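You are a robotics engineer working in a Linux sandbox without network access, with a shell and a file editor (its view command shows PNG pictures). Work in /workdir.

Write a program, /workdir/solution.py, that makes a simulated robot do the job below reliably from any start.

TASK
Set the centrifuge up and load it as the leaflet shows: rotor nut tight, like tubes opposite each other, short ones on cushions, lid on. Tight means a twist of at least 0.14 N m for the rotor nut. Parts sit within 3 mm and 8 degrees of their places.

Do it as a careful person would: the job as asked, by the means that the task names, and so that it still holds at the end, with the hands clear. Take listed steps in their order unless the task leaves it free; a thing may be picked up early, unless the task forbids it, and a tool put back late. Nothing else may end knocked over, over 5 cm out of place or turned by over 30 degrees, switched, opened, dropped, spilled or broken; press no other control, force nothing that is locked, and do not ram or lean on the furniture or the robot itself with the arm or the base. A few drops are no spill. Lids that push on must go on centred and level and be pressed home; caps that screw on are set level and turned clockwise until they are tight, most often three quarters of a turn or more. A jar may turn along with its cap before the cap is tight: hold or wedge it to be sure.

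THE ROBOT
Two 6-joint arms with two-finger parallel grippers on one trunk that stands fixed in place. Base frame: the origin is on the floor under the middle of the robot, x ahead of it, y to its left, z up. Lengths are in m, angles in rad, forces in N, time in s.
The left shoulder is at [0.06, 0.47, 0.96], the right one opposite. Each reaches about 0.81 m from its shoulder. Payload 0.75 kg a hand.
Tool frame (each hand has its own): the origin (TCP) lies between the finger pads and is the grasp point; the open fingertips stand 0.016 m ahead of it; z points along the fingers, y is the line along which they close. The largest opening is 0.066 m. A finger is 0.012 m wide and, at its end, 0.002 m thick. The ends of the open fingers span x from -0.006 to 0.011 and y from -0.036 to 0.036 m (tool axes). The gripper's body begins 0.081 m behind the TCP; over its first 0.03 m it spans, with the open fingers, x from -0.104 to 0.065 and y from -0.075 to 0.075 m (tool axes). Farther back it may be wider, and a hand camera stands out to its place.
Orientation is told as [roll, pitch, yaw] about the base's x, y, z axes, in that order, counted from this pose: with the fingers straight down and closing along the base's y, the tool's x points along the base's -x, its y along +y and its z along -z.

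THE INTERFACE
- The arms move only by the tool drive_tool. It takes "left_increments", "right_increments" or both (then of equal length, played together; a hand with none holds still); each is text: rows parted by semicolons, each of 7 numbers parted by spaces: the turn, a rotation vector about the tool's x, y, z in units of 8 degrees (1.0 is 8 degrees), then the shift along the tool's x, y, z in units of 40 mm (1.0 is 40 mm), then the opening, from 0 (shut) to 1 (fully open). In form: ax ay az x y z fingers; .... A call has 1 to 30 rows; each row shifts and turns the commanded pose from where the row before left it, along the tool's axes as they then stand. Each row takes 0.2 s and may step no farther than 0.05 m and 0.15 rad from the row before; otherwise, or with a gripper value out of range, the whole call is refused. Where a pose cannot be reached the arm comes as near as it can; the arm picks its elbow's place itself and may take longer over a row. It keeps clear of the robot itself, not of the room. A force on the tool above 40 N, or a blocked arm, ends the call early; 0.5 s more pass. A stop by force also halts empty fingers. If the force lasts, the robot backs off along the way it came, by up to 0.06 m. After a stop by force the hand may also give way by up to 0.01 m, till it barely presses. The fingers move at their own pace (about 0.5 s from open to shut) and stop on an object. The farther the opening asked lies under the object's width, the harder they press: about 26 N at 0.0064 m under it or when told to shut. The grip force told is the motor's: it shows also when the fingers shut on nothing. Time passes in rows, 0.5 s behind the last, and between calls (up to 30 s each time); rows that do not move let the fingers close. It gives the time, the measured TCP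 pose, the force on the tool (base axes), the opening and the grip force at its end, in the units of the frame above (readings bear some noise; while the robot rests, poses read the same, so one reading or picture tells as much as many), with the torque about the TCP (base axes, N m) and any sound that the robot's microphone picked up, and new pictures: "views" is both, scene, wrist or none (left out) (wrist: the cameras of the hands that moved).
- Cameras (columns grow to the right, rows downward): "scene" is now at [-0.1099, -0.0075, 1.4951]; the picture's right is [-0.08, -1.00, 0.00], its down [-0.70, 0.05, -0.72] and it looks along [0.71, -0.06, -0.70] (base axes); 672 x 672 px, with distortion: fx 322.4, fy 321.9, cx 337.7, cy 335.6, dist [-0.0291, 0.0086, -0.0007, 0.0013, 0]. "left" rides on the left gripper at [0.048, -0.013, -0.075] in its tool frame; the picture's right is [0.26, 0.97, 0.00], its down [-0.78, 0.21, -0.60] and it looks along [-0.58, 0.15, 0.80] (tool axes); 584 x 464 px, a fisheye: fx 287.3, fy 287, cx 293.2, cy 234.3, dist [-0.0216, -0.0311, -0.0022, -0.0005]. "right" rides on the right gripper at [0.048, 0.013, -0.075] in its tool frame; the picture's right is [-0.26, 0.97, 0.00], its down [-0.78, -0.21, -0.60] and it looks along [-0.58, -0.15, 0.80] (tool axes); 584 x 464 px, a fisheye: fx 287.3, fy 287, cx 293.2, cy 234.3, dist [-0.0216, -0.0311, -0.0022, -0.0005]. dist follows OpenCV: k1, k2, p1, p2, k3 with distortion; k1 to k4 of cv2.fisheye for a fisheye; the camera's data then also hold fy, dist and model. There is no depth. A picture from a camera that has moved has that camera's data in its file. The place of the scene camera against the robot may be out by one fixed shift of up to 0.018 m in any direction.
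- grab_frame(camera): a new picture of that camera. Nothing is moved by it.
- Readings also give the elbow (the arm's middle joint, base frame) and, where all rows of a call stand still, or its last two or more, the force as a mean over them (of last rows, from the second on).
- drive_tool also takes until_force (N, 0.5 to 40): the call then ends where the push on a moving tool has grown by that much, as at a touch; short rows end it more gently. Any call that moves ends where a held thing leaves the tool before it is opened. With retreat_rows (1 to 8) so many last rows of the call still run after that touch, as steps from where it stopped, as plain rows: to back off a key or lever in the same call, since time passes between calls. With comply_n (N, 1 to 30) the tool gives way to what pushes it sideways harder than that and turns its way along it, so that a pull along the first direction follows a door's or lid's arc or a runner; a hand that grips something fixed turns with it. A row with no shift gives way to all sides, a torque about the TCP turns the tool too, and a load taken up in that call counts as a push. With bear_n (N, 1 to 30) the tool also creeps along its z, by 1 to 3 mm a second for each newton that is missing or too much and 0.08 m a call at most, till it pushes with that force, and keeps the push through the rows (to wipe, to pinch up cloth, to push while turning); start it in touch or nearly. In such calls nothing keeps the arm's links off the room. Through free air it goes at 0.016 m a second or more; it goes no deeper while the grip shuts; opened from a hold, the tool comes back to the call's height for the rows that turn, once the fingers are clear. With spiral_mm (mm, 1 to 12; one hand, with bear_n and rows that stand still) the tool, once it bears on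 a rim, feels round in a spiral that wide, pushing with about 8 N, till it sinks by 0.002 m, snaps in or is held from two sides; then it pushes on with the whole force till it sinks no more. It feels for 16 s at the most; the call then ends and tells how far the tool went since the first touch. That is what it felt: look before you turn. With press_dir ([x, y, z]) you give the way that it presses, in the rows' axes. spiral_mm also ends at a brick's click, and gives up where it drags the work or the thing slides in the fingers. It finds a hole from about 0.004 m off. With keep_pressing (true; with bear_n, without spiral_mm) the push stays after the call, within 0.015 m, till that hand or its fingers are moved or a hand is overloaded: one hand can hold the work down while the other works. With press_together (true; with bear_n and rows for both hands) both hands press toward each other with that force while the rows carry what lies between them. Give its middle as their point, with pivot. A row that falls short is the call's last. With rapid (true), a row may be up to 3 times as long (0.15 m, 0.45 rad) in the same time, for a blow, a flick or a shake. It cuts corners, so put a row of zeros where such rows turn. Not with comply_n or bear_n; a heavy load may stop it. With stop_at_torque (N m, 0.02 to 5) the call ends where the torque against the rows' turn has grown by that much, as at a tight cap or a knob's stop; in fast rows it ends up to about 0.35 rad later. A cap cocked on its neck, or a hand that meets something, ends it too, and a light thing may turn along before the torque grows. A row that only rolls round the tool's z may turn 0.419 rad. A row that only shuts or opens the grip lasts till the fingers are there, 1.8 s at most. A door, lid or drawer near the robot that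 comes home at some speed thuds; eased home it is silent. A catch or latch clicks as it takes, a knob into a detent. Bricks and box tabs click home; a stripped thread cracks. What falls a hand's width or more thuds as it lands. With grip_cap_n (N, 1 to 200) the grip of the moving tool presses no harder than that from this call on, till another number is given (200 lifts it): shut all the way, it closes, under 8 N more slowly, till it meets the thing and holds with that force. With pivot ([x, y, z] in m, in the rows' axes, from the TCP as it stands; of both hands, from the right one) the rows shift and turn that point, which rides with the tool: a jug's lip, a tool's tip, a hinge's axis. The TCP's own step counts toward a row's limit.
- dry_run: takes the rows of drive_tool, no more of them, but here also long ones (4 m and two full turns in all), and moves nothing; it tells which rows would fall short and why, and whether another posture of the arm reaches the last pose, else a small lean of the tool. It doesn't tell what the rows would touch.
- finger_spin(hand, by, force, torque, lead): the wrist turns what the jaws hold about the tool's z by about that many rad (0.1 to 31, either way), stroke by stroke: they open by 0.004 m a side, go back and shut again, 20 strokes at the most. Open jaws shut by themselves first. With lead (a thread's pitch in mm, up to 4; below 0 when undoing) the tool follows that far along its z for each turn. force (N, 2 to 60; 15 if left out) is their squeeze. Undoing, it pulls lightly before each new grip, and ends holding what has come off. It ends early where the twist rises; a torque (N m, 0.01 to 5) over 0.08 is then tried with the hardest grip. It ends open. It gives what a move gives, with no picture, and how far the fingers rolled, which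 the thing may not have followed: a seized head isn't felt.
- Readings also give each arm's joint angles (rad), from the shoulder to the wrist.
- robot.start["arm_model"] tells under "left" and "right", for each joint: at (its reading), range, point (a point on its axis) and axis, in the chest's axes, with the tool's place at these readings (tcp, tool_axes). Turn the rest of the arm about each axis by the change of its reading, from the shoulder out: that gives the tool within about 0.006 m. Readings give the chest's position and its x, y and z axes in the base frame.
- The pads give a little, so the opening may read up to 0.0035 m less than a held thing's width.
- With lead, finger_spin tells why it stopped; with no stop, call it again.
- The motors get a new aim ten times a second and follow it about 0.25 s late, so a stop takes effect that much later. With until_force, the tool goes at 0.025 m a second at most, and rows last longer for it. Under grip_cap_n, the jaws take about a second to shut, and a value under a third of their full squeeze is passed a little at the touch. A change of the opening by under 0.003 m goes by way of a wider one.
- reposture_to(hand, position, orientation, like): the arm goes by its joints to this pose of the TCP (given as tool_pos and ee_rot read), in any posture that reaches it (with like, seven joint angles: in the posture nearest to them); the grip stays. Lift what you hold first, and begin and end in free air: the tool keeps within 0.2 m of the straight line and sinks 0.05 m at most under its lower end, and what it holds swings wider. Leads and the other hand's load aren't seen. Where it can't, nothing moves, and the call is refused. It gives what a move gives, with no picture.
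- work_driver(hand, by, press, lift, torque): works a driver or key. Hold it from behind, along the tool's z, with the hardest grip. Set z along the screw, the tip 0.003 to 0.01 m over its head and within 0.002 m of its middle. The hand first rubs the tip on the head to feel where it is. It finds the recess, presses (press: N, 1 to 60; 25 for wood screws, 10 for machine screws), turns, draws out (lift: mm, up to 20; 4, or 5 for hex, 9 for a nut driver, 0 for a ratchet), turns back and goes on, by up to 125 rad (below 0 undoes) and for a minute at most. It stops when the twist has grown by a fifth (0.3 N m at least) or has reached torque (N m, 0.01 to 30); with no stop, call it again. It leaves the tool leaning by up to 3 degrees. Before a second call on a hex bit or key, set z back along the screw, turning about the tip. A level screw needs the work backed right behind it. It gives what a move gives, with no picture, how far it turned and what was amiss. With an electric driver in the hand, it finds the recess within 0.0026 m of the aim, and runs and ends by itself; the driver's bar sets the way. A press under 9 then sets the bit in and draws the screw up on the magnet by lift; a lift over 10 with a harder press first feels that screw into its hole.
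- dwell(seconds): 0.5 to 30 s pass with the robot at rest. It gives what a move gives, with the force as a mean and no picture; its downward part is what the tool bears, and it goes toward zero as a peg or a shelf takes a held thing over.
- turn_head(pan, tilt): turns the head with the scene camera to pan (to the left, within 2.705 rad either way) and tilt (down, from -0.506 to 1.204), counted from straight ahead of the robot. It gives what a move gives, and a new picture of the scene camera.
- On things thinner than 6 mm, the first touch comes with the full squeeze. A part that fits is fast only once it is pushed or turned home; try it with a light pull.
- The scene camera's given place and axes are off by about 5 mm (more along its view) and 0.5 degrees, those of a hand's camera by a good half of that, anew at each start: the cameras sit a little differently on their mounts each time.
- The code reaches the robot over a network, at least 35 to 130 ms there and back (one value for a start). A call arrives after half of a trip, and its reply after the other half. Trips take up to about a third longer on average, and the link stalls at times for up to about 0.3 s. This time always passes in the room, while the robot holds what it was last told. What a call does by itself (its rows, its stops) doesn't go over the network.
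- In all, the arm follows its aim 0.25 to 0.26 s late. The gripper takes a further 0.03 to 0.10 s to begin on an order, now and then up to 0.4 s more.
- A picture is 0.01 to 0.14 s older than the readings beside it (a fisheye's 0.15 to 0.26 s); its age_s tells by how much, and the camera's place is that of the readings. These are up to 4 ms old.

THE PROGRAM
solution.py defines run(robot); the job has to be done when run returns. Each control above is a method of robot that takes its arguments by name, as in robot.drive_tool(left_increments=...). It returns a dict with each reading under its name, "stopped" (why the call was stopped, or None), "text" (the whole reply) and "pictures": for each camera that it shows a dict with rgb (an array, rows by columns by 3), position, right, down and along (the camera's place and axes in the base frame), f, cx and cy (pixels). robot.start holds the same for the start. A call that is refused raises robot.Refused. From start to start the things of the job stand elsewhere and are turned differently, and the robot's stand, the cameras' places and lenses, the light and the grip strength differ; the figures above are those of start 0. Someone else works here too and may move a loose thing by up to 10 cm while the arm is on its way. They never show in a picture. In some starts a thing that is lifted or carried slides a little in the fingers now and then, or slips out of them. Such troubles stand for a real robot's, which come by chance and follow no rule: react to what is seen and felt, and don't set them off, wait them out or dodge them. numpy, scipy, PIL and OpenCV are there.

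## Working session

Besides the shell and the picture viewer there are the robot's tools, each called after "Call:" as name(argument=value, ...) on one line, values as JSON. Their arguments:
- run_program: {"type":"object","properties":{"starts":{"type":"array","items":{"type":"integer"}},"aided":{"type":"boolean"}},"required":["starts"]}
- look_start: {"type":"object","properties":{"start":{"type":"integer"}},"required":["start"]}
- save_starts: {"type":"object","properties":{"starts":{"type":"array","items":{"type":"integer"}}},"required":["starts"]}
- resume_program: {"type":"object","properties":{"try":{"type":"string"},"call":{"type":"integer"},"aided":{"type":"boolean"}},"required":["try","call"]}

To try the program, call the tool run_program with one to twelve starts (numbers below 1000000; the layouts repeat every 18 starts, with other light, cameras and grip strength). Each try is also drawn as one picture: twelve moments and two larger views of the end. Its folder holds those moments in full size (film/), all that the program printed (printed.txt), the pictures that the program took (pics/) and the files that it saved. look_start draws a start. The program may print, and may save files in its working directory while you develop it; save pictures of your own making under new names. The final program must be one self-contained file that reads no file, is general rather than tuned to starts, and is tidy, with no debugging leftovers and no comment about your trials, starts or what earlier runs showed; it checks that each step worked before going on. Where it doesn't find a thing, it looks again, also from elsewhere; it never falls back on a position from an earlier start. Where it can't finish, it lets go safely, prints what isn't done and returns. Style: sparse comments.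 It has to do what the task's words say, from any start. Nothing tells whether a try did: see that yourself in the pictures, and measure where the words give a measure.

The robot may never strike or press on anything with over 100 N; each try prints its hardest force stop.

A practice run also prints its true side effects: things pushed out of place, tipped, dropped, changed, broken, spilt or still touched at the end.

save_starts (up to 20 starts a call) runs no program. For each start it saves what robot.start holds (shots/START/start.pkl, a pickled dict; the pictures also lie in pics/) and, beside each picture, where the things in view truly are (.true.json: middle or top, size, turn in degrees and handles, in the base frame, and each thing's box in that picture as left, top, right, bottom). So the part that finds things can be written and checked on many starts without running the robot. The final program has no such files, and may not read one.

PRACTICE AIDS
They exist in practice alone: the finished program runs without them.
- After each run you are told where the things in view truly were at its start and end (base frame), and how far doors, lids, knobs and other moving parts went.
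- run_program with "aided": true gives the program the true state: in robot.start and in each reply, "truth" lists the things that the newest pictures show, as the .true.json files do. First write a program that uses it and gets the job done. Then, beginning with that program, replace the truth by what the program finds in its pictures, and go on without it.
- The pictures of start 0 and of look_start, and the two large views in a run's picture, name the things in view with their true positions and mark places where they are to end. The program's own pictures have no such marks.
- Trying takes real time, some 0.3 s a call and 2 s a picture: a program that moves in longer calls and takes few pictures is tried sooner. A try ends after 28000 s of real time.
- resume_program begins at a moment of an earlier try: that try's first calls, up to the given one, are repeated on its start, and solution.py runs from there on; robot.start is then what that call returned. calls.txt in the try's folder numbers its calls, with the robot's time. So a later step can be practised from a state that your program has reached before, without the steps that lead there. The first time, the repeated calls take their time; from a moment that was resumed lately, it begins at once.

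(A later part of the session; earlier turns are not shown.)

```bash
cd /workdir; ls; cat /tmp/bash_jobs.1000/d5757ba7f3f3/stdout | tail -30; cat /tmp/bash_jobs.1000/d5757ba7f3f3/rc; grep -c . /tmp/p1.txt /tmp/p2.txt; grep -n "FAIL\|^L\|Trace" /tmp/p1.txt /tmp/p2.txt | head -50; wc -l src/*.py
```

```text
__pycache__
dev
lg.sh
mk.sh
pics
runs
shots
solution.py
src
src_030
src_031
src_old1
src_old2
src_old3
start0
v
/tmp/p1.txt:7
/tmp/p2.txt:6
/tmp/p1.txt:1:L0 cus:l1.1/10/e2.38,0.95 cus:l4.5/55/e1.80,1.27 98s
/tmp/p1.txt:2:L1 [(slee, [32.1, 15.2, 5.4, 1.3]), (damp, [13.8, 13.8, 13.8, 13.8, 13.8, 13.8])] slidel4.4 slider2.1 sle:r1.4/45/e0.81,1.43>[ 0.52 -0.62] slidel8.1 slider2.3 dam:l14.5/45/e0.80,1.46>[ 0.33 -0.05] cus:r0.9/10/e1.10,1.29 cus:l0.2/20/e2.18,1.25>[ 0.33 -0.05] cus:r0.8/10/e1.48,1.59 178s
/tmp/p1.txt:3:L2 [(slee, [37.3, 18.2, 14.1, 1.9])] slidel2.1 slider2.9 sle:l2.7/50/e0.79,1.54>[0.53 0.56] slidel2.2 slider2.2 cus:l0.8/10/e1.35,1.17 cus:l1.1/10/e2.32,0.99 127s
/tmp/p1.txt:4:L3 [(damp, [11.6, 11.6, 11.6, 11.6, 11.6, 11.6, 11.6])] dam:l14.8/50/e0.84,1.40>[ 0.37 -0.04] rot:l8.8/40/e1.48,0.60 rot:l3.6/45/e1.76,0.78 sle:r4.7/-5/e0.59,1.24 sle:l0.5/40/e0.99,1.54>[ 0.37 -0.04] sle:l3.3/55/e0.75,1.42>[ 0.37 -0.04] cus:r1.4/10/e0.82,1.42 cus:l0.1/15/e1.88,1.04>[ 0.37 -0.04] cus:r0.8/10/e1.34,1.27 168s
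/tmp/p1.txt:5:L4 [(slee, [4.3, 4.3, 3.0])] sle:r4.0/65/e0.80,1.31 cus:l1.0/10/e2.48,1.22 cus:l1.5/15/e1.61,1.22 96s
/tmp/p1.txt:6:L5 [(slee, [19.7, 3.7])] slidel2.6 slider2.2 sle:r3.7/45/e0.62,1.63 cus:l0.9/10/e1.59,1.01 cus:l4.3/60/e1.72,1.44 117s
/tmp/p1.txt:7:L6 (added rotor nut) cus:l0.9/10/e2.07,1.19 cus:l1.0/10/e2.22,1.31 108s
/tmp/p2.txt:1:L9 [(damp, [91.5, 62.3, 19.8, 4.0]), (roto, [18.6, 11.8, 3.4])] slidel4.0 slider2.1 dam:r5.2/45/e0.79,1.73>[ 0.42 -0.62] rot:r0.9/25/e0.90,1.44>[ 0.62 -0.62] slidel3.9 slider2.3 cus:l4.4/60/e1.45,1.05 cus:l0.2/10/e1.94,1.03>[ 0.31 -0.05] cus:r0.8/10/e1.56,1.64 173s
/tmp/p2.txt:2:L10 (added cushion) cus:l1.2/10/e1.26,0.88 cus:l4.2/60/e1.74,1.35 103s
/tmp/p2.txt:3:L11 [(slee, [4.3, 4.3, 4.3, 2.4]), (gree, [30.2, 14.4, 4.6, 1.3])] slidel2.1 slider3.0 gre:l2.3/40/e0.80,1.37>[0.63 0.32] slidel2.3 slider2.2 sle:r4.1/60/e0.73,1.21 cus:l1.0/10/e2.40,1.09 cus:l1.2/10/e2.25,0.94 120s
/tmp/p2.txt:4:L12 [(slee, [33.0, 4.0]), (roto, [18.3, 18.3, 18.3, 18.3, 18.3, 18.3]), (cush, [9.3, 9.3, 9.3, 9.3, 9.3, 9.3])] slidel2.5 slider2.1 rot:l10.7/25/e0.78,1.04 sle:l4.0/45/e0.60,1.20 cus:l0.1/15/e1.62,1.60>[0.33 0.04] cus:r0.9/10/e1.01,1.29 cus:l8.9/10/e1.22,0.99 169s
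/tmp/p2.txt:5:L13 [(slee, [51.1, 41.9, 8.3, 4.0])] slidel2.8 slider2.1 sle:r3.6/50/e0.64,1.65>[ 0.47 -0.58] slidel2.2 slider2.3 cus:l1.1/10/e2.08,0.91 cus:l1.0/35/e0.93,1.75>[0.35 0.04] cus:r1.0/10/e0.93,1.02 151s
/tmp/p2.txt:6:L14 cus:l1.1/10/e2.46,1.04 cus:l2.8/75/e1.45,1.33 98s
   141 src/p1_geom.py
   267 src/p2_vision.py
   237 src/p3_things.py
   208 src/p4_arm.py
   171 src/p5_bench.py
   300 src/p6_plan.py
   286 src/p7_see.py
   307 src/p8_job.py
   215 src/p9_job.py
  2132 totalcat: /tmp/bash_jobs.1000/d5757ba7f3f3/rc: No such file or directory
```

```bash
cd /workdir; cat src/p1_geom.py src/p2_vision.py
```

```text
"""Sets up and loads a bench centrifuge with two arms and their hand cameras.

Poses are 4x4 matrices in the base frame. A part's origin is the middle of its foot, its z runs up its axis.
"""
import copy
import itertools

import cv2
import numpy as np
from scipy.optimize import least_squares, linear_sum_assignment
from scipy.spatial.distance import cdist
from scipy.spatial.transform import Rotation

MM = 0.001
DEG = np.pi / 180
TABLE, HALF_TABLE = 0.74, 0.70
UP = np.array([0.0, 0.0, 1.0])


class Trouble(Exception):
    """A step that did not work out."""


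class Missing(Exception):
    """A thing that no search has turned up."""


# ---------------------------------------------------------------- poses

def move(x, y=None, z=None):
    v = np.asarray(x, float) if y is None else np.stack(np.broadcast_arrays(x, y, z), -1)
    T = np.tile(np.eye(4), v.shape[:-1] + (1, 1))
    T[..., :3, 3] = v
    return T


def turn(i, j, angle):
    T = np.tile(np.eye(4), np.shape(angle) + (1, 1))
    T[..., i, i] = T[..., j, j] = np.cos(angle)
    T[..., j, i] = np.sin(angle)
    T[..., i, j] = -T[..., j, i]
    return T


def rx(angle):
    return turn(1, 2, angle)


def ry(angle):
    return turn(2, 0, angle)


def rz(angle):
    return turn(0, 1, angle)


def inv(T):
    return np.linalg.inv(T)


def pos(T):
    return T[..., :3, 3]


def axis(T):
    return T[..., :3, 2]


def norm(v):
    return np.linalg.norm(v, axis=-1)


def unit(v):
    return np.asarray(v, float) / (norm(v)[..., None] + 1e-12)


def wrap(angle, period=2 * np.pi):
    return (angle + period / 2) % period - period / 2


def carry(T, points):
    return np.asarray(points, float) @ np.swapaxes(T[..., :3, :3], -1, -2) + (T[..., None, :3, 3] if T.ndim > 2 else pos(T))


def twist(v):
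    T = move(v[3:])
    T[:3, :3] = cv2.Rodrigues(np.array(v[:3], float))[0]
    return T


def untwist(T):
    return np.concatenate([Rotation.from_matrix(T[..., :3, :3]).as_rotvec(), pos(T)], -1)


def heading(T):
    return np.arctan2(T[1, 0], T[0, 0])


def along(point, direction):
    """The pose at a point with its z along a direction and its y level."""
    d = unit(direction)
    return move(point) @ rz(np.arctan2(d[1], d[0])) @ ry(np.arccos(np.clip(d[2], -1, 1)))


def aim(azimuth, tilt):
    """Fingers pointing down, then tilted toward an azimuth; the hand camera is on the low side."""
    return rz(azimuth) @ ry(np.pi - np.asarray(tilt, float))


# ---------------------------------------------------------------- kinematics

SHOULDER = {'left': np.array([0.06, 0.47, 0.96]), 'right': np.array([0.06, -0.47, 0.96])}
MIRROR = {'left': -1, 'right': 1}
UPPER, FORE, HAND = np.array([0.05955, 0, 0.3]), 0.3, 0.1997
CRANK = np.arctan2(UPPER[0], UPPER[2])
LOW = np.array([-2.9, -1.7, CRANK + 0.1, -2.9, 0.15, -2.93])
HIGH = np.array([2.9, 1.205, 2.9, 2.9, 2.15, 2.93])


def forward(side, q):
    m, q = MIRROR[side], np.moveaxis(np.asarray(q, float), -1, 0)
    return (move(SHOULDER[side]) @ rz(m * q[0]) @ ry(q[1]) @ move(UPPER) @ ry(q[2]) @ move(0, 0, FORE)
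            @ rz(m * q[3]) @ ry(q[4]) @ rz(m * q[5]) @ move(0, 0, HAND))


def inverse(side, T):
    """Joint angles for a pose; out of reach, the elbow's angle goes on falling below its limit."""
    m, upper = MIRROR[side], norm(UPPER)
    d = pos(T) - HAND * axis(T) - SHOULDER[side]
    c = (norm(d) ** 2 - upper ** 2 - FORE ** 2) / (2 * upper * FORE)
    bend = np.arccos(np.clip(c, -1, 1))
    pan = np.arctan2(d[..., 1], d[..., 0])
    lift = (np.arctan2(norm(d[..., :2]), d[..., 2]) - CRANK
            - np.arctan2(FORE * np.sin(bend), upper + FORE * np.cos(bend)))
    W = ry(-lift - bend - CRANK) @ rz(-pan) @ T
    return np.stack([m * pan, lift, bend + CRANK - 5 * np.maximum(c - 1, 0), m * np.arctan2(W[..., 1, 2], W[..., 0, 2]),
                     np.arccos(np.clip(W[..., 2, 2], -1, 1)), m * np.arctan2(W[..., 2, 1], -W[..., 2, 0])], -1)


def slack(q):
    return np.minimum(q - LOW, HIGH - q).min(-1)


# ---------------------------------------------------------------- outlines
# An outline has a row for each point: place, direction of travel, and the mix of log colours that is higher on its left.

ANY, DARK = np.zeros(3), np.full(3, -1 / 3)
RED, BLUE, ORANGE = np.array([1, -1, 0]), np.array([-0.5, -0.5, 1]), np.array([1, 0, -1])
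YELLOW, PURPLE, GREEN = np.array([0.5, 0.5, -1]), np.array([0.5, -1, 0.5]), np.array([-0.5, 1, -0.5])


def hoop(radius, z, count, colour):
    a = np.arange(count) * 2 * np.pi / count
    c, s, o = np.cos(a), np.sin(a), np.zeros(count)
    return np.column_stack([radius * c, radius * s, o + z, -s, c, o, np.tile(colour, (count, 1))])


def line(a, b, count, colour):
    a, b, t = np.array(a, float), np.array(b, float), (np.arange(count)[:, None] + 0.5) / count
    return np.column_stack([a + t * (b - a), np.tile([*unit(b - a), *colour], (count, 1))])


def placed(T, outline):
    return np.column_stack([carry(T, outline[:, :3]), outline[:, 3:6] @ T[:3, :3].T, outline[:, 6:]])


def behind(points, eye, radius, z0, z1):
    """Which points an upright cylinder at the origin hides from the eye."""
    P = points[:, :3]
    d = eye - P
    t = (np.array([[z0], [z1]]) - P[:, 2]) / np.where(abs(d[:, 2]) < 1e-9, 1e-9, d[:, 2])
    enter, leave = np.clip(t.min(0), 0, 1), np.clip(t.max(0), 0, 1)
    nearest = np.clip(-(P[:, :2] * d[:, :2]).sum(1) / ((d[:, :2] ** 2).sum(1) + 1e-12), enter, leave)
    return (leave > enter) & (norm(P[:, :2] + nearest[:, None] * d[:, :2]) < radius)


def seen_through(points, eye, radius, z):
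    P = points[:, :3]
    crossing = P + ((z - P[:, 2]) / (eye[2] - P[:, 2]))[:, None] * (eye - P)
    return norm(crossing[:, :2]) < radius


def cylinder(eye, radius, z0, z1, colour):
    count = int(np.clip(radius / 0.0004, 20, 60))
    top, foot = hoop(radius, z1, count, colour), hoop(radius, z0, count, colour)
    foot[:, 3:6] *= -1
    rims = []
    for rim, faces_eye in ((top, eye[2] > z1), (foot, eye[2] < z0)):
        rim[:, 3:6] *= 1 if faces_eye else -1
        rims.append(rim[(rim[:, :2] @ eye[:2] < radius ** 2) == faces_eye])
    away = norm(eye[:2])
    if away > 1.3 * radius:
        for sign, za, zb in ((1, z0, z1), (-1, z1, z0)):
            a = np.arctan2(eye[1], eye[0]) + sign * np.arccos(radius / away)
            x, y = radius * np.cos(a), radius * np.sin(a)
            rims.append(line([x, y, za], [x, y, zb], int((z1 - z0) / 0.003) + 2, colour))
    return np.vstack(rims)


def stack(cylinders, marks=()):
    """The outline of cylinders on one axis, with rings marked on their top faces."""
    def outline(eye):
        found = []
        for i, piece in enumerate(cylinders):
            E = cylinder(eye, *piece)
            for radius, z0, z1, _ in cylinders[:i] + cylinders[i + 1:]:
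                E = E[~behind(E, eye, radius + 0.3 * MM, z0 - 0.3 * MM, z1 + 0.3 * MM)]
            found.append(E)
        found += [hoop(radius, z, 20, colour) for radius, z, colour in marks if eye[2] - z > 0.35 * norm(eye)]
        return np.vstack(found)
    return outline


# ---------------------------------------------------------------- pictures

class Blob:
    """The middle and the half axes of a convex patch in a picture."""

    def __init__(self, points):
        m = cv2.moments(cv2.convexHull(np.asarray(points, np.float32)))
        self.area = m['m00'] + 1e-9
        self.middle = np.array([m['m10'], m['m01']]) / self.area
        values, vectors = np.linalg.eigh(np.array([[m['mu20'], m['mu11']], [m['mu11'], m['mu02']]]) / self.area)
        self.axes = vectors * (2 * np.sqrt(abs(values))) @ vectors.T


class View:
    def __init__(self, picture, white=1.0):
        self.rgb = cv2.GaussianBlur(picture['rgb'].astype(np.float32) / np.float32(white), (0, 0), 0.7)
        self.size = np.array(self.rgb.shape[1::-1])
        self.fisheye, self.k = picture['model'] == 'fisheye', np.array(picture['dist'], float)
        self.f, self.c = np.array([picture['f'], picture['fy']]), np.array([picture['cx'], picture['cy']])
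        u, _, vt = np.linalg.svd(np.column_stack([picture['right'], picture['down'], picture['along']]))
        self.T = move(picture['position'])
        self.T[:3, :3] = u @ vt
        self.blind = np.ones(self.rgb.shape[:2], np.uint8)
        self.blind[3:-3, 3:-3] = 0
        if self.fisheye:
            rows, columns = np.indices(self.blind.shape)
            self.blind[np.hypot(columns - self.c[0], rows - self.c[1]) > 280] = 1
        self.slopes, self.patches = None, {}

    def lens(self, X):
        k = self.k
        if self.fisheye:
            r = np.hypot(X[..., 0], X[..., 1]) + 1e-12
            t = np.minimum(np.arctan2(r, X[..., 2]), 1.3)
            return X[..., :2] * (t * np.polyval([*k[::-1], 1], t * t) / r)[..., None] * self.f + self.c
        x, y = np.moveaxis(np.clip(X[..., :2] / np.maximum(X[..., 2:], 1e-3), -2, 2), -1, 0)
        r2 = x * x + y * y
        d = np.polyval([k[4], k[1], k[0], 1], r2)
        return np.stack([x * d + 2 * k[2] * x * y + k[3] * (r2 + 2 * x * x),
                         y * d + 2 * k[3] * x * y + k[2] * (r2 + 2 * y * y)], -1) * self.f + self.c

    def project(self, points):
        return self.lens((points - pos(self.T)) @ self.T[:3, :3])

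    def ray(self, uv):
        m = (np.asarray(uv, float) - self.c) / self.f
        guess = m.copy()
        for _ in range(10):
            r = norm(guess)[..., None] + 1e-12
            X = np.concatenate([guess * np.sin(r) / r, np.cos(r)] if self.fisheye else [guess, r * 0 + 1], -1)
            guess = guess + m - (self.lens(X) - self.c) / self.f
        return unit(X) @ self.T[:3, :3].T

    def on_level(self, uv, z):
        d = self.ray(uv)
        return pos(self.T) + d * ((z - self.T[2, 3]) / np.minimum(d[..., 2:], -1e-3))

    def at(self, image, uv):
        i = np.clip(np.rint(uv).astype(int), 0, self.size - 1)
        return image[i[..., 1], i[..., 0]]

    def paint(self, image, hulls, grow=0):
        for points in hulls:
            hull = cv2.convexHull(np.rint(self.project(points) * 8).astype(np.int32))
            cv2.fillConvexPoly(image, hull, 1, shift=3)
            if grow:
                cv2.polylines(image, [hull], True, 1, 2 * grow + 1, shift=3)
        return image

    def mask(self, hue):
        """Where the picture has a hue (in degrees from red toward blue) or, for None, is black."""
        log = np.log(self.rgb + 14)
        strength, angle = cv2.cartToPolar(log[..., 0] - log[..., 1], log[..., 2] - log[..., 1])
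        if hue is None:
            grey, width = cv2.max(cv2.max(self.rgb[..., 0], self.rgb[..., 1]), self.rgb[..., 2]), 31 if self.fisheye else 7
            around = cv2.morphologyEx(cv2.resize(grey, None, fx=0.25, fy=0.25), cv2.MORPH_CLOSE, np.ones((width, width)))
            grey = grey / np.clip(cv2.resize(around, tuple(self.size)), 1, 170)
            found = (grey < 0.5) & (strength < 0.3) & (self.blind == 0)
            labels = cv2.connectedComponents(found.astype(np.uint8))[1]
            return (np.bincount(labels[found & (grey < 0.36)], minlength=labels.max() + 1) > 1)[labels]
        return (np.cos(angle - hue * DEG) > np.cos(22 * DEG)) & (strength > (0.42 if hue > 90 else 0.27)) & (self.blind == 0)

    def blobs(self, hue):
        if hue not in self.patches:
            contours = cv2.findContours(self.mask(hue).astype(np.uint8), cv2.RETR_LIST, cv2.CHAIN_APPROX_SIMPLE)[0]
            self.patches[hue] = [Blob((c + [[0.4, 0], [-0.4, 0], [0, 0.4], [0, -0.4]]).reshape(-1, 2))
                                 for c in contours if cv2.contourArea(c, True) < -5]
        return self.patches[hue]

    def normals(self, E):
        uv = self.project(E[:, :3])
        t = unit(self.project(E[:, :3] + 1e-4 * E[:, 3:6]) - uv)
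        return uv, np.column_stack([-t[:, 1], t[:, 0]])

    def outline(self, shape, T):
        E = placed(T, shape(carry(inv(T), pos(self.T))))
        return E[self.at(self.blind, self.project(E[:, :3])) == 0]

    def without(self, hulls):
        """The same picture, blind where some things stand in the way."""
        view = copy.copy(self)
        view.blind, view.slopes, view.patches = self.paint(self.blind.copy(), hulls, 2), None, {}
        return view

    def snap(self, uv, normal, colour, span):
        """The offset along each normal to the nearest strong edge of the right kind, and whether there is one."""
        s = np.arange(-span - 2.5, span + 2.51, 0.5)
        where = (uv[:, None] + s[:, None] * normal[:, None]).astype(np.float32)
        rgb = cv2.remap(self.rgb, where, None, cv2.INTER_CUBIC, borderMode=cv2.BORDER_REPLICATE)
        log = np.log(np.maximum(rgb, 0) + 14)
        fall, s, i = log[:, :-2] - log[:, 2:], s[1:-1], np.arange(len(uv))
        fall = np.where(colour.any(1)[:, None], (fall * colour[:, None]).sum(2), abs(fall).mean(2))
        peak, inner = np.zeros_like(fall), fall[:, 3:-3]
        peak[:, 3:-3] = inner * ((inner >= fall[:, 4:-2]) & (inner >= fall[:, 2:-4]))
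        j = np.clip((np.minimum(peak, 0.2) * np.exp(-0.75 * (s / span) ** 2)).argmax(1), 3, len(s) - 4)
        strong, steep = peak[i, j] > 0.03, norm(rgb[:, 2:] - rgb[:, :-2])
        j += np.stack([steep[i, j + k] for k in range(-2, 3)]).argmax(0) - 2
        a, b, c = steep[i, j - 1], steep[i, j], steep[i, j + 1]
        offset = s[j] + 0.5 * np.clip(0.5 * (a - c) / np.minimum(a - 2 * b + c, -1e-6), -1, 1)
        return offset, strong & (self.at(self.blind, uv + offset[:, None] * normal) == 0)

    def agreement(self, E, motions, by_length):
        """How well an outline lies on blurred edges of the picture after each of many rigid motions.

        By length, each pixel of the outline gains on an edge and loses off one."""
        if self.slopes is None:
            log = cv2.GaussianBlur(np.log(self.rgb + 14), (0, 0), 2.0 if self.fisheye else 1.2)
            self.slopes = np.stack(np.gradient(log, axis=(1, 0)), 2) * (self.blind == 0)[..., None, None]
        points = carry(motions, E[:, :3])
        uv = self.project(points)
        run = self.project(points + 1e-4 * (carry(motions, E[:, 3:6]) - pos(motions)[:, None])) - uv
        slope, t = self.at(self.slopes, uv), unit(run)
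        fall = slope[..., 0, :] * t[..., 1:] - slope[..., 1, :] * t[..., :1]
        fall = np.where(E[:, 6:].any(1), (fall * E[:, 6:]).sum(-1), abs(fall).mean(-1) * (1 if by_length else 0.6))
        if by_length:
            return ((0.08 * np.tanh(fall / 0.08) - 0.02) * norm(run) / 0.3).sum(1)
        return np.clip(fall, -0.04, 0.06).sum(1)


def grid(*ranges):
    """All twists made of the given values for the three turns and three shifts."""
    v = np.array(list(itertools.product(*map(np.atleast_1d, ranges))), float)
    T = move(v[:, 3:])
    T[:, :3, :3] = Rotation.from_rotvec(v[:, :3]).as_matrix()
    return T


def steps(reach, step):
    return np.arange(-round(reach / step), round(reach / step) + 1) * step


def search(views, shape, T, twists, about=None, sigma=None):
    """The best of many poses round a given one; with sigma, far ones must earn their distance."""
    about = T if about is None else about
    if not views:
        return T
    motions = about @ twists @ inv(about)
    outlines = [view.outline(shape, T) for view in views]
    stride = 1 + sum(map(len, outlines)) // 130 if len(motions) > 2000 and sigma is None else 1
    score = np.concatenate([sum(view.agreement(E[::stride], motions[i:i + 1000], sigma is not None) for view, E in zip(views, outlines))
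                            for i in range(0, len(motions), 1000)])
    if sigma is not None:
        score -= 0.07 * ((untwist(twists) / sigma) ** 2).sum(1)
    return motions[score.argmax()] @ T


def fit(views, shape, T, sigma, about=None, spans=(6, 4, 3, 2, 2), prior=None):
    """Moves a shape onto the edges in the pictures. Returns its pose and the share of its outline that was matched."""
    prior = T if prior is None else prior
    about = prior if about is None else about
    sigma, rest = np.maximum(sigma, 1e-6), inv(about) @ prior
    x, matched = untwist(inv(about) @ T @ inv(rest)), 0.0
    for span in spans:
        T = about @ twist(x) @ rest
        nudges = np.array([about @ twist(x + d) @ rest @ inv(T) for d in 1e-5 * np.eye(6)])
        J, r, visible = [np.zeros((0, 6))], [np.zeros(0)], 0
        for view in views:
            E = view.outline(shape, T)
            if len(E):
                uv, normal = view.normals(E)
                offset, found = view.snap(uv, normal, E[:, 6:], span)
                J.append(((view.project(carry(nudges, E[:, :3])) - uv) * normal).sum(2).T[found] / 1e-5)
                r.append(offset[found])
                visible += len(E)
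        J, r, d = np.vstack(J), np.concatenate(r), np.zeros(6)
        for k in range(6):
            w = 4 / (1 + ((J @ d - r) / max(0.7, span / (1 + k / 2))) ** 2) ** 2
            d = np.linalg.solve(J.T @ (J * w[:, None]) + np.diag(sigma ** -2), J.T @ (w * r) - x / sigma ** 2)
        x = x + d
        matched = (abs(J @ d - r) < 1).sum() / max(visible, 15)
    return about @ twist(x) @ rest, matched


def spread(turns, shifts):
    return np.concatenate([np.broadcast_to(turns, 3) * DEG, np.broadcast_to(shifts, 3) * MM])
```

```bash
cd /workdir; cat src/p3_things.py src/p4_arm.py
```

```text
# ---------------------------------------------------------------- the hand

STROKE, PAD = 0.066, np.array([0.0037, 0, 0.0115])
# Sections of a finger, in mm: z, the span of x, and the span of y counted outward from half the opening.
FINGER = np.array([[16.5, -1, 8.5, -0.6, 1.5], [0, -7, 12, 1, 8.6], [-18, -13.5, 15.5, 2.8, 16.3], [-36, -20, 19, 4.5, 24],
                   [-48, -24.5, 28, 5, 28], [-57, -27, 27, 6, 28], [-81, -22, 22, 6, 28]]) * MM
FINGER_EDGES = np.array([[[-2.2, -0.25, 12.0], [-24.9, 6.0, -50.8]], [[3.05, -0.63, 15.34], [0.09, -0.61, 15.48]],
                         [[15.5, 17.0, -19.4], [8.57, 2.24, 15.2]], [[0.51, 1.87, -7.15], [-14.0, 5.8, -47.5]],
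                         [[6.53, 3.76, -23.7], [3.19, 1.79, -5.76]]]) * MM


def finger_outline(eye):
    found = []
    for sign in (1, -1):
        for (a, b), count in zip((FINGER_EDGES + [0, STROKE / 2, 0]) * [1, sign, 1], (20, 5, 16, 14, 10)):
            found.append(line(a, b, count, sign * DARK))
    return np.vstack(found)


def finger_hulls(opening):
    corners = np.array([[[x, y + opening / 2, z] for x in (x0, x1) for y in (y0, y1)] for z, x0, x1, y0, y1 in FINGER])
    return [corners[i:i + 2].reshape(-1, 3) * [1, sign, 1] for i in range(len(FINGER) - 1) for sign in (1, -1)]


def body_boxes(side):
    y = 14.5 * MIRROR[side]
    return np.array([[[-24, -75, -111], [24, 75, -81]], [[24, y - 12, -98], [67, y + 12, -71]],
                     [[-104, -32, -145], [-50, 32, -103]], [[-50, -24, -145], [34, 24, -111]],
                     [[-36, -36, -235], [36, 36, -145]]]) * MM


def hand_hulls(side, opening):
    return finger_hulls(opening) + [np.array(list(itertools.product(*box.T))) for box in body_boxes(side)]


def hand_points(side, opening):
    """Points on the hand's surface, closer together toward the fingertips."""
    found = []
    for z in np.array([16.5, 11, 4, -4, -13, -23, -34, -46, -58, -70]) * MM:
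        x0, x1, y0, y1 = (np.interp(-z, -FINGER[:, 0], column) for column in FINGER.T[1:])
        found += [[x, sign * (y + opening / 2), z] for x in np.linspace(x0, x1, int((x1 - x0) / 0.012) + 3)
                  for y in (y0, y1) for sign in (1, -1)]
    for low, high in body_boxes(side):
        P = np.array(list(itertools.product(*(np.linspace(a, b, int((b - a) / 0.022) + 2) for a, b in zip(low, high)))))
        found += list(P[((P == low) | (P == high)).any(1)])
    return np.array(found)


# ---------------------------------------------------------------- the centrifuge, from its spindle's axis at the table

DECK, LEDGE, BOWL_FLOOR, BASE_TOP, SHAFT_TOP, STUD_TOP = 0.1007, 0.0944, 0.0308, 0.0418, 0.088, 0.108
RECESS, BOWL, BASE = 0.1052, 0.0969, 0.0236
BODY_MIDDLE, BODY_HALF = np.array([-0.025, 0]), np.array([0.145, 0.12])
BODY_CORNERS = np.array(list(itertools.product(*zip(BODY_MIDDLE - BODY_HALF, BODY_MIDDLE + BODY_HALF), (0, DECK))))


def rim_outline(eye):
    recess, ledge = hoop(RECESS, DECK, 90, DARK), hoop(BOWL, LEDGE, 90, DARK)
    return np.vstack([recess[recess[:, :2] @ eye[:2] < 0.9 * RECESS ** 2],
                      ledge[(ledge[:, :2] @ eye[:2] < 0.9 * BOWL ** 2) & seen_through(ledge, eye, RECESS - 2 * MM, DECK)]])


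def label_outline(eye):
    corners = [[x, y, DECK] for x, y in ((-0.158, -0.1047), (-0.1184, -0.1047), (-0.1184, 0.1047), (-0.158, 0.1047))]
    return np.vstack([line(corners[i], corners[(i + 1) % 4], (8, 30)[i % 2], DARK) for i in range(4)])


def deck_outline(eye):
    return np.vstack([rim_outline(eye), label_outline(eye)])


def machine_outline(eye):
    inside = np.vstack([hoop(BOWL, BOWL_FLOOR, 90, -DARK), cylinder(eye, BASE, BOWL_FLOOR, BASE_TOP, DARK)])
    inside = inside[seen_through(inside, eye, RECESS - 2 * MM, DECK) & seen_through(inside, eye, BOWL - 2 * MM, LEDGE)]
    return np.vstack([deck_outline(eye), inside])


def machine_gap(P):
    r, z = norm(P[:, :2]), P[:, 2]
    body = box_gap(*(abs(P[:, :2] - BODY_MIDDLE) - BODY_HALF).T, z - DECK)
    hollow = np.minimum(box_gap(r - BOWL, BOWL_FLOOR - z), box_gap(r - RECESS, LEDGE - z))
    spindle = [box_gap(r - radius, z - top) for radius, top in ((BASE, BASE_TOP), (0.0064, SHAFT_TOP), (0.003, STUD_TOP))]
    return np.min([np.maximum(body, -hollow), *spindle], 0)


# ---------------------------------------------------------------- the leaflet, from the middle of its lower edge

CARD_HALF, CARD_HEIGHT, CARD_LEAN = 0.21, 0.312, ry(20 * DEG)


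def leaflet_outline(eye):
    corners = carry(CARD_LEAN, [[0, y * CARD_HALF, z * CARD_HEIGHT] for y, z in ((-1, 0), (-1, 1), (1, 1), (1, 0))])
    return np.vstack([line(corners[i], corners[(i + 1) % 4], 25, ORANGE if i == 3 else -DARK) for i in range(4)])


def leaflet_gap(P):
    x, y, z = (P @ CARD_LEAN[:3, :3]).T
    return box_gap(-x, abs(y) - CARD_HALF, z - CARD_HEIGHT)


# ---------------------------------------------------------------- the rotor, with a hole on its x axis

HUB, HUB_TOP, LEAN = 0.0185, 0.040, 30 * DEG
ROTOR_FOOT, ROTOR_TURN = BASE_TOP + 0.010, 30 * DEG
MOUTH = move(0.0519, 0, 0.0363) @ ry(-LEAN)


def rotor_outline(eye):
    def side(point):
        return point * [1, 0, 1] - [0, point[0] * np.tan(30 * DEG), 0], point + [0, point[0] * np.tan(30 * DEG), 0]

    crest, skirt = carry(MOUTH, [[0.0196, 0, 0], [0.0196, 0, -0.014]])
    found = [hoop(HUB, HUB_TOP, 36, ANY)]
    for k in range(6):
        facet = rz(k * 60 * DEG)
        local = carry(inv(facet), eye)
        x, _, z = carry(inv(MOUTH), local)
        pieces = [line(*side(np.array([0.0059, 0, HUB_TOP])), 3, ANY)]
        if x > 0.0196:
            pieces.append(line(*side(skirt), 14, BLUE))
        elif z > 0.01:
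            pieces.append(line(*side(crest), 14, BLUE))
        if z > 0.35 * norm(local - pos(MOUTH)):
            hole = placed(MOUTH, hoop(0.0102, 0, 24, ANY))
            pieces.append(hole[~behind(hole, local, HUB + MM, 0.02, HUB_TOP)])
        found.append(placed(facet, np.vstack(pieces)))
    return np.vstack(found)


def rotor_gap(P):
    r, z = norm(P[:, :2]), P[:, 2]
    out = np.max(abs(P[:, :2] @ [[1, 0.5, -0.5], [0, 0.866, 0.866]]), 1)
    funnel = np.maximum((z - MOUTH[2, 3] - (out - MOUTH[0, 3]) * np.tan(LEAN)) * np.cos(LEAN), z - 0.046)
    return np.minimum(np.max([funnel, out - 0.076, -z], 0), np.max([r - HUB, z - HUB_TOP, -z], 0))


# ---------------------------------------------------------------- the trays

TRAY_HALF, TRAY_FLOOR, TRAY_RIM, HOLDER_TOP, CUP = np.array([0.155, 0.125]), 0.004, 0.010, 0.028, 0.0108
HOLDERS = [move(0.128, y, 0) for y in np.linspace(-0.1, 0.1, 6)]


def tray_outline(eye):
    corners = [[x * TRAY_HALF[0], y * TRAY_HALF[1], TRAY_RIM] for x, y in ((-1, -1), (1, -1), (1, 1), (-1, 1))]
    return np.vstack([line(corners[i], corners[(i + 1) % 4], 25, ORANGE) for i in range(4)]
                     + [placed(T, hoop(CUP, HOLDER_TOP, 12, DARK)) for T in HOLDERS])


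def tray_gap(P):
    rim = box_gap(abs((abs(P[:, :2]) - TRAY_HALF).max(1) + 2 * MM) - 2 * MM, P[:, 2] - TRAY_RIM)
    off = np.hypot(P[:, 0] - HOLDERS[0][0, 3], P[:, 1] - np.clip(P[:, 1] - wrap(P[:, 1] - 0.02, 0.04), -0.1, 0.1))
    return np.minimum(rim, box_gap(off - 0.0133, P[:, 2] - HOLDER_TOP))


def box_gap(*beyond):
    return norm(np.maximum(np.stack(beyond, -1), 0)) + np.minimum(np.max(beyond, 0), 0)


# ---------------------------------------------------------------- the parts

class Kind:
    """A sort of part: cylinders (radius, bottom, top, colour), and where the fingers take it (height, radius)."""

    def __init__(self, name, count, hue, cylinders, grip, marks=(), outline=None, lies=False, gape=0.010):
        self.name, self.count, self.hue, self.cylinders, self.lies = name, count, hue, cylinders, lies
        self.grip_height, self.grip_radius = grip
        self.opening = 2 * self.grip_radius + gape
        self.outline = outline or stack(cylinders, marks)
        self.radius, self.length = max(c[0] for c in cylinders), max(c[2] for c in cylinders)
        self.hulls = [np.vstack([hoop(r, z, 12, ANY)[:, :3] for z in (z0, z1)]) for r, z0, z1, _ in cylinders]
        self.patch = np.vstack([hull for hull, c in zip(self.hulls, cylinders) if c[3].any()])
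        self.middle = np.array([0, 0, (self.patch[:, 2].min() + self.patch[:, 2].max()) / 2])

    def gap(self, P):
        if self is ROTOR:
            return rotor_gap(P)
        r, z = norm(P[:, :2]), P[:, 2]
        return np.min([box_gap(r - radius, z - z1, z0 - z) for radius, z0, z1, _ in self.cylinders], 0)


def tube(name, hue, colour, length):
    glass, cap, tip = (0.0063, 0.002, length - 0.016, ANY), (0.0079, length - 0.016, length, colour), 0.0058

    def outline(eye):
        E, ball = stack([glass, cap])(eye), placed(along(tip * UP, eye - tip * UP), hoop(tip, 0, 24, ANY))
        return np.vstack([E[E[:, 2] > 0.008], ball[(ball[:, 2] < tip + 0.1 * MM) & ~behind(ball, eye, *cap[:3])]])

    return Kind(name, 2, hue, [glass, cap], (length - 0.007, 0.0079), outline=outline, lies=True)


KNOB = [(0.0100, 0.035, 0.0465, ANY), (0.0158, 0.0465, 0.060, DARK)]


def lid_outline(eye):
    rims = np.vstack([hoop(0.1034, 0.035, 70, ANY), hoop(0.1024, 0, 70, ANY)])
    return np.vstack([stack(KNOB)(eye), rims[~behind(rims, eye, 0.018, 0.035, 0.062)]])


RING = Kind('damper ring', 1, -41, [(0.0177, 0, 0.010, ORANGE)], (0.006, 0.0177), [(0.0077, 0.010, ANY)])
ROTOR = Kind('rotor', 1, 120, [(0.080, 0.032, 0.048, BLUE)], (0.034, HUB), outline=rotor_outline)
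NUT = Kind('rotor nut', 1, None, [(0.0141, 0.0035, 0.0165, DARK)], (0.011, 0.0141),
           [(0.0078, 0.0175, ORANGE), (0.0034, 0.0175, DARK)])
SLEEVE = Kind('sleeve', 6, 4, [(0.0092, 0.0018, 0.0573, RED), (0.0115, 0.0573, 0.066, RED)], (0.062, 0.0115),
              [(0.0082, 0.066, DARK)], lies=True)
CUSHION = Kind('cushion', 2, None, [(0.0065, 0.0007, 0.0197, DARK)], (0.017, 0.0065), lies=True, gape=0.007)
GREEN_TUBE = tube('green tube', -148, GREEN, 0.0627)
PURPLE_TUBE = tube('purple tube', 57, PURPLE, 0.0827)
YELLOW_TUBE = tube('yellow tube', -84, YELLOW, 0.0827)
LID = Kind('lid', 1, None, [(0.1034, 0, 0.035, ANY)] + KNOB, (0.054, 0.0158), outline=lid_outline)
TUBES = [GREEN_TUBE, YELLOW_TUBE, PURPLE_TUBE]
KINDS = [ROTOR, SLEEVE, RING, LID, NUT, YELLOW_TUBE, PURPLE_TUBE, GREEN_TUBE, CUSHION]


def collar_outline(eye):
    E = SLEEVE.outline(eye)
    return E[E[:, 2] > 0.06]


class Part:
    def __init__(self, kind, T):
        self.kind, self.T, self.seated = kind, T, False

    def middle(self):
        return carry(self.T, self.kind.middle)

    def lying(self):
        return axis(self.T)[2] < 0.7

    def hulls(self):
        return [carry(self.T, hull) for hull in self.kind.hulls]

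    def outline(self, eye):
        """What a resting part is found by: of a standing tube, the cap alone."""
        E = self.kind.outline(eye)
        return E[E[:, 6:].any(1)] if self.kind in TUBES and not self.lying() else E


# ---------------------------------------------------------------- an arm

# What the readings miss: joint offsets, the joints' give under gravity, the fingers' place on the wrist, the shoulder's.
ERROR_SPREAD = np.concatenate([[0.04] * 6, [0.03] * 6, spread(0.5, 1.5), [3 * MM] * 3])


def gravity(side, q):
    m = MIRROR[side]
    upper, fore = np.sin(q[..., 1] + CRANK), np.sin(q[..., 1] + q[..., 2])
    elbow = rz(m * q[..., 0]) @ ry(q[..., 1] + q[..., 2])
    moment = np.cross(axis(forward(side, q)), -UP)
    pitch, roll, bend = ((moment * a).sum(-1) for a in (elbow[..., :3, 1], m * axis(elbow), (elbow @ rz(m * q[..., 3]))[..., :3, 1]))
    return np.stack([0 * fore, 0.55 * upper + 0.35 * fore + 0.1 * pitch, 0.75 * fore + 0.25 * pitch, roll, bend, 0 * fore], -1)


def true_pose(side, q, errors):
    return move(errors[18:]) @ forward(side, q + errors[:6] + errors[6:12] * gravity(side, q)) @ twist(errors[12:18])


SAG = np.array([0, -1.9, -0.4, -0.3, -0.3, 0]) * DEG
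PLAY = np.array([0.2, 1.1, 0.4, 0.15, 0.22, 0.12]) * DEG


def rates(pose, q):
    """How a pose turns and shifts, in its own axes, with each joint."""
    T = pose(q + 1e-6 * np.eye(7, 6, -1))
    return untwist(inv(T[0]) @ T[1:]).T / 1e-6


class Arm:
    def __init__(self, robot, side):
        self.robot, self.side, self.twin = robot, side, None
        self.errors, self.fix, self.sightings = np.zeros(21), np.eye(4), []
        self.grip, self.held, self.hold, self.source, self.white = 1.0, None, None, None, 1.0
        self.read(robot.start)
        self.order, self.taut, self.bias = self.q.copy(), np.zeros(6), np.zeros(6)
        self.told_mount = self.mount = inv(forward(side, self.q)) @ View(robot.start['pictures'][side]).T

    def read(self, reply):
        side, T = self.side, move(reply[self.side + '_tool_pos'])
        T[:3, :3] = Rotation.from_euler('xyz', reply[side + '_ee_rot']).as_matrix()
        q = np.delete(reply[side + '_joint angles'], 2)
        J = rates(lambda q: forward(side, q), q) / spread(0.04, 0.1)[:, None]
        miss = untwist(inv(forward(side, q)) @ T @ ry(np.pi)) / spread(0.04, 0.1)
        self.q = q + np.linalg.solve(J.T @ J + np.eye(6) / (0.04 * DEG) ** 2, J.T @ miss)
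        self.opening, self.force = reply[side + '_opening'], np.array(reply[side + '_ft_force'])
        self.torque = np.array(reply[side + '_wrist_torque'])
        if self.held:
            self.held.T = self.pose() @ self.hold

    def pose(self, q=None):
        return self.fix @ true_pose(self.side, self.q if q is None else q, self.errors)

    def correct(self, motion):
        self.fix = motion @ self.fix
        if self.held:
            self.held.T = self.pose() @ self.hold

    def joints(self, T):
        e = self.errors
        q = ideal = inverse(self.side, move(-e[18:]) @ inv(self.fix) @ T @ inv(twist(e[12:18])))
        for _ in range(2):
            q = ideal - e[:6] - e[6:12] * gravity(self.side, q)
        q[..., 2] = np.where(ideal[..., 2] < CRANK + 0.05, np.minimum(q[..., 2], ideal[..., 2]), q[..., 2])
        return q

    def forearm(self, q):
        elbow = move(SHOULDER[self.side]) @ rz(MIRROR[self.side] * q[..., 0]) @ ry(q[..., 1]) @ move(UPPER)
        return carry(elbow @ ry(q[..., 2]), np.linspace([0, 0, 0], [0, 0, FORE], 7))

    def hulls(self):
        cube = np.array(list(itertools.product((-0.035, 0.035), repeat=3)))
        return ([carry(self.pose(), hull) for hull in hand_hulls(self.side, self.opening)]
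                + [(self.forearm(self.q)[:, None] + cube).reshape(-1, 3)])

    def look(self):
        view = View(self.robot.grab_frame(camera=self.side)['pictures'][self.side], self.white)
        self.q = inverse(self.side, view.T @ inv(self.told_mount))
        view.T = self.mount
        view.paint(view.blind, finger_hulls(self.opening), 2)
        view.arm, view.T = self, self.pose() @ self.mount
        return view

    def find_mount(self):
        """Finds the camera's place on the hand from the open fingers' edges."""
        view = View(self.robot.grab_frame(camera=self.side)['pictures'][self.side])
        view.T, shifts = self.told_mount, steps(9 * MM, MM)
        T = search([view], finger_outline, np.eye(4), grid(0, 0, 0, shifts, shifts, shifts))
        T, matched = fit([view], finger_outline, T, spread(0.25, 3), about=view.T, prior=np.eye(4))
        self.mount = inv(T) @ self.told_mount
        return matched

    def call(self, control, **arguments):
        reply = getattr(self.robot, control)(**arguments)
        for arm in (self, self.twin):
            arm.read(reply)
            arm.order = arm.q if reply['stopped'] else arm.order
        return reply

    def carry_on(self, stopped):
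        """Takes up the commands again after a stop, and checks that the fingers still hold their part."""
        if stopped:
            for arm in (self, self.twin):
                arm.reposture(arm.q)
        if self.held and self.opening < self.held.kind.grip_radius:
            raise Trouble('the %s slipped out of the fingers' % self.held.kind.name)
        return stopped

    def drive(self, rows, **options):
        """Plays rows of turns and shifts. Returns why the arm stopped early, or None."""
        text = '; '.join(' '.join('%.6f' % v for v in (*row / np.repeat([8 * DEG, 0.04], 3), self.grip)) for row in rows)
        reply = self.call('drive_tool', **{self.side + '_increments': text}, **options)
        stopped = reply['stopped'] or ('out of reach' if 'out of reach' in reply['text'] else None)
        if stopped or 'sound' in reply['text'] or 'bear_n' in options: note('TEXT', self.side, stopped, [l for l in reply['text'].split('\n') if not l.startswith(('left', 'right', 'chest', 'head', 'clock'))], self.force)  #D
        return self.carry_on(stopped or 'bear_n' in options)

    def send(self, orders):
        """Plays commanded joint angles, one to a row."""
        for i in range(0, len(orders), 30):
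            T = forward(self.side, np.vstack([self.order, *orders[i:i + 30]]))
            rows = untwist(inv(T[:-1]) @ T[1:])
            self.order = orders[i:i + 30][-1]
            stopped = self.drive(rows, rapid=bool((norm(rows[:, :3]) > 0.145).any() or (norm(rows[:, 3:]) > 0.048).any()))
            if stopped:
                return stopped
        return None

    def lead(self, q):
        """How far the command must lie ahead of the joints for their sag, their friction and the load."""
        return SAG * gravity(self.side, q) + self.taut * PLAY + self.bias

    def reposture(self, q):
        """Gives the arm its command outright, which is more exact than rows are."""
        self.taut = np.sign(np.round((q - self.q) / (0.06 * DEG)))
        order = np.clip(q + self.lead(q), LOW - 0.03, HIGH + 0.015)
        T = forward(self.side, order) @ ry(np.pi)
        try:
            reply = self.call('reposture_to', hand=self.side, position=pos(T).tolist(), like=np.insert(order, 2, 0).tolist(),
                              orientation=Rotation.from_matrix(T[:3, :3]).as_euler('xyz').tolist())
        except self.robot.Refused as refusal:
            note('REFUSED', refusal)  #D
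            return None if q is self.q else self.send(list(np.linspace(self.order, order, 4)[1:]))
        self.order = self.order if reply['stopped'] else order
        if reply['stopped'] or 'sound' in reply['text']: note('TEXT', self.side, reply['stopped'], [l for l in reply['text'].split('\n') if not l.startswith(('left', 'right', 'chest', 'head', 'clock'))], self.force)  #D
        return reply['stopped']

    def slacken(self):
        self.bias = np.zeros(6)
        self.reposture(self.q)

    def bear(self, direction, force, **options):
        self.drive(np.zeros((1 if options else 15, 6)), bear_n=force, press_dir=(direction @ self.pose()[:3, :3]).tolist(), **options)

    def follow(self, path, speed=1.0):
        """Goes through joint angles, easing in and out, and leads each joint by its sag and its friction."""
        orders = [self.order]
        for a, b in zip([self.q, *path], path):
            moving = abs(b - a) > 0.05 * DEG
            self.taut, before = np.where(moving, np.sign(b - a), self.taut), self.taut
            orders.append(np.where(moving & (self.taut != before), a + self.lead(b) - 0.2 * self.taut * PLAY, orders[-1]))
            orders.append(np.where(moving, b + self.lead(b), orders[-1]))
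        fine = np.vstack([orders[0]] + [np.linspace(a, b, 5)[1:] for a, b in zip(orders, orders[1:])])
        T = forward(self.side, fine)
        d = untwist(inv(T[:-1]) @ T[1:])
        effort = np.max([norm(d[:, :3]) / 0.125, norm(d[:, 3:]) / 0.04, abs(np.diff(fine, axis=0)).max(1) / 0.14], 0)
        effort = np.concatenate([[0], np.cumsum(effort / np.tile(np.repeat([1, speed], 4), len(path)) + 1e-9)])
        count = int(np.ceil(effort[-1]))
        pace = np.ones(count) if count < 4 else np.concatenate([[0.4, 0.8], np.ones(count - 2), [0.65, 0.3]])
        marks = np.cumsum(pace) / pace.sum() * effort[-1]
        rows = list(np.column_stack([np.interp(marks, effort, column) for column in fine.T]))
        return self.send(rows + rows[-1:])

    def glide(self, *poses, speed=0.6):
        """Takes the tool along straight lines."""
        way = [self.pose()]
        for T in poses:
            start, step = way[-1], untwist(inv(way[-1]) @ T)
            way += [start @ twist(step * s) for s in np.linspace(0, 1, int(norm(step[3:]) / 0.02 + norm(step[:3]) / 0.2) + 2)[1:]]
        path = np.clip(self.joints(np.array(way[1:])), LOW, HIGH)
        if not self.follow(path, speed):
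            self.bias = self.bias + 0.5 * np.clip(path[-1] - self.q, -DEG, DEG)

    def nudge(self, T, gain=0.35):
        """One small step to a tool pose; what the joints fall short is added to their lead."""
        q = np.clip(self.joints(T), LOW, HIGH)
        stopped = self.carry_on(self.reposture(q))
        self.bias = self.bias + gain * (q - self.q)
        return stopped

    def settle(self, goal, leeway, stride=0.012):
        """Nudges the tool down to a pose, till the pads are within some leeway of theirs or get no nearer."""
        away = [np.inf] * 3
        for attempt in range(9):
            miss = untwist(inv(goal @ move(PAD)) @ self.pose() @ move(PAD))
            note('   settle', six(twist(miss)), self.force)  #D
            away.append(norm(miss[3:]))
            if norm(miss / leeway) < 1.2 + 0.2 * attempt:
                break
            if away[-1] > max(0.8 * away[-4], 3 * MM):
                return self.slacken()
            above = self.pose()[2, 3] - goal[2, 3]
            self.nudge(move(max(above - stride, 0) * UP) @ goal)

    def jaws(self, opening):
        self.grip = float(np.clip(opening / STROKE, 0, 1))
        return self.send([self.order] * 2)
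```

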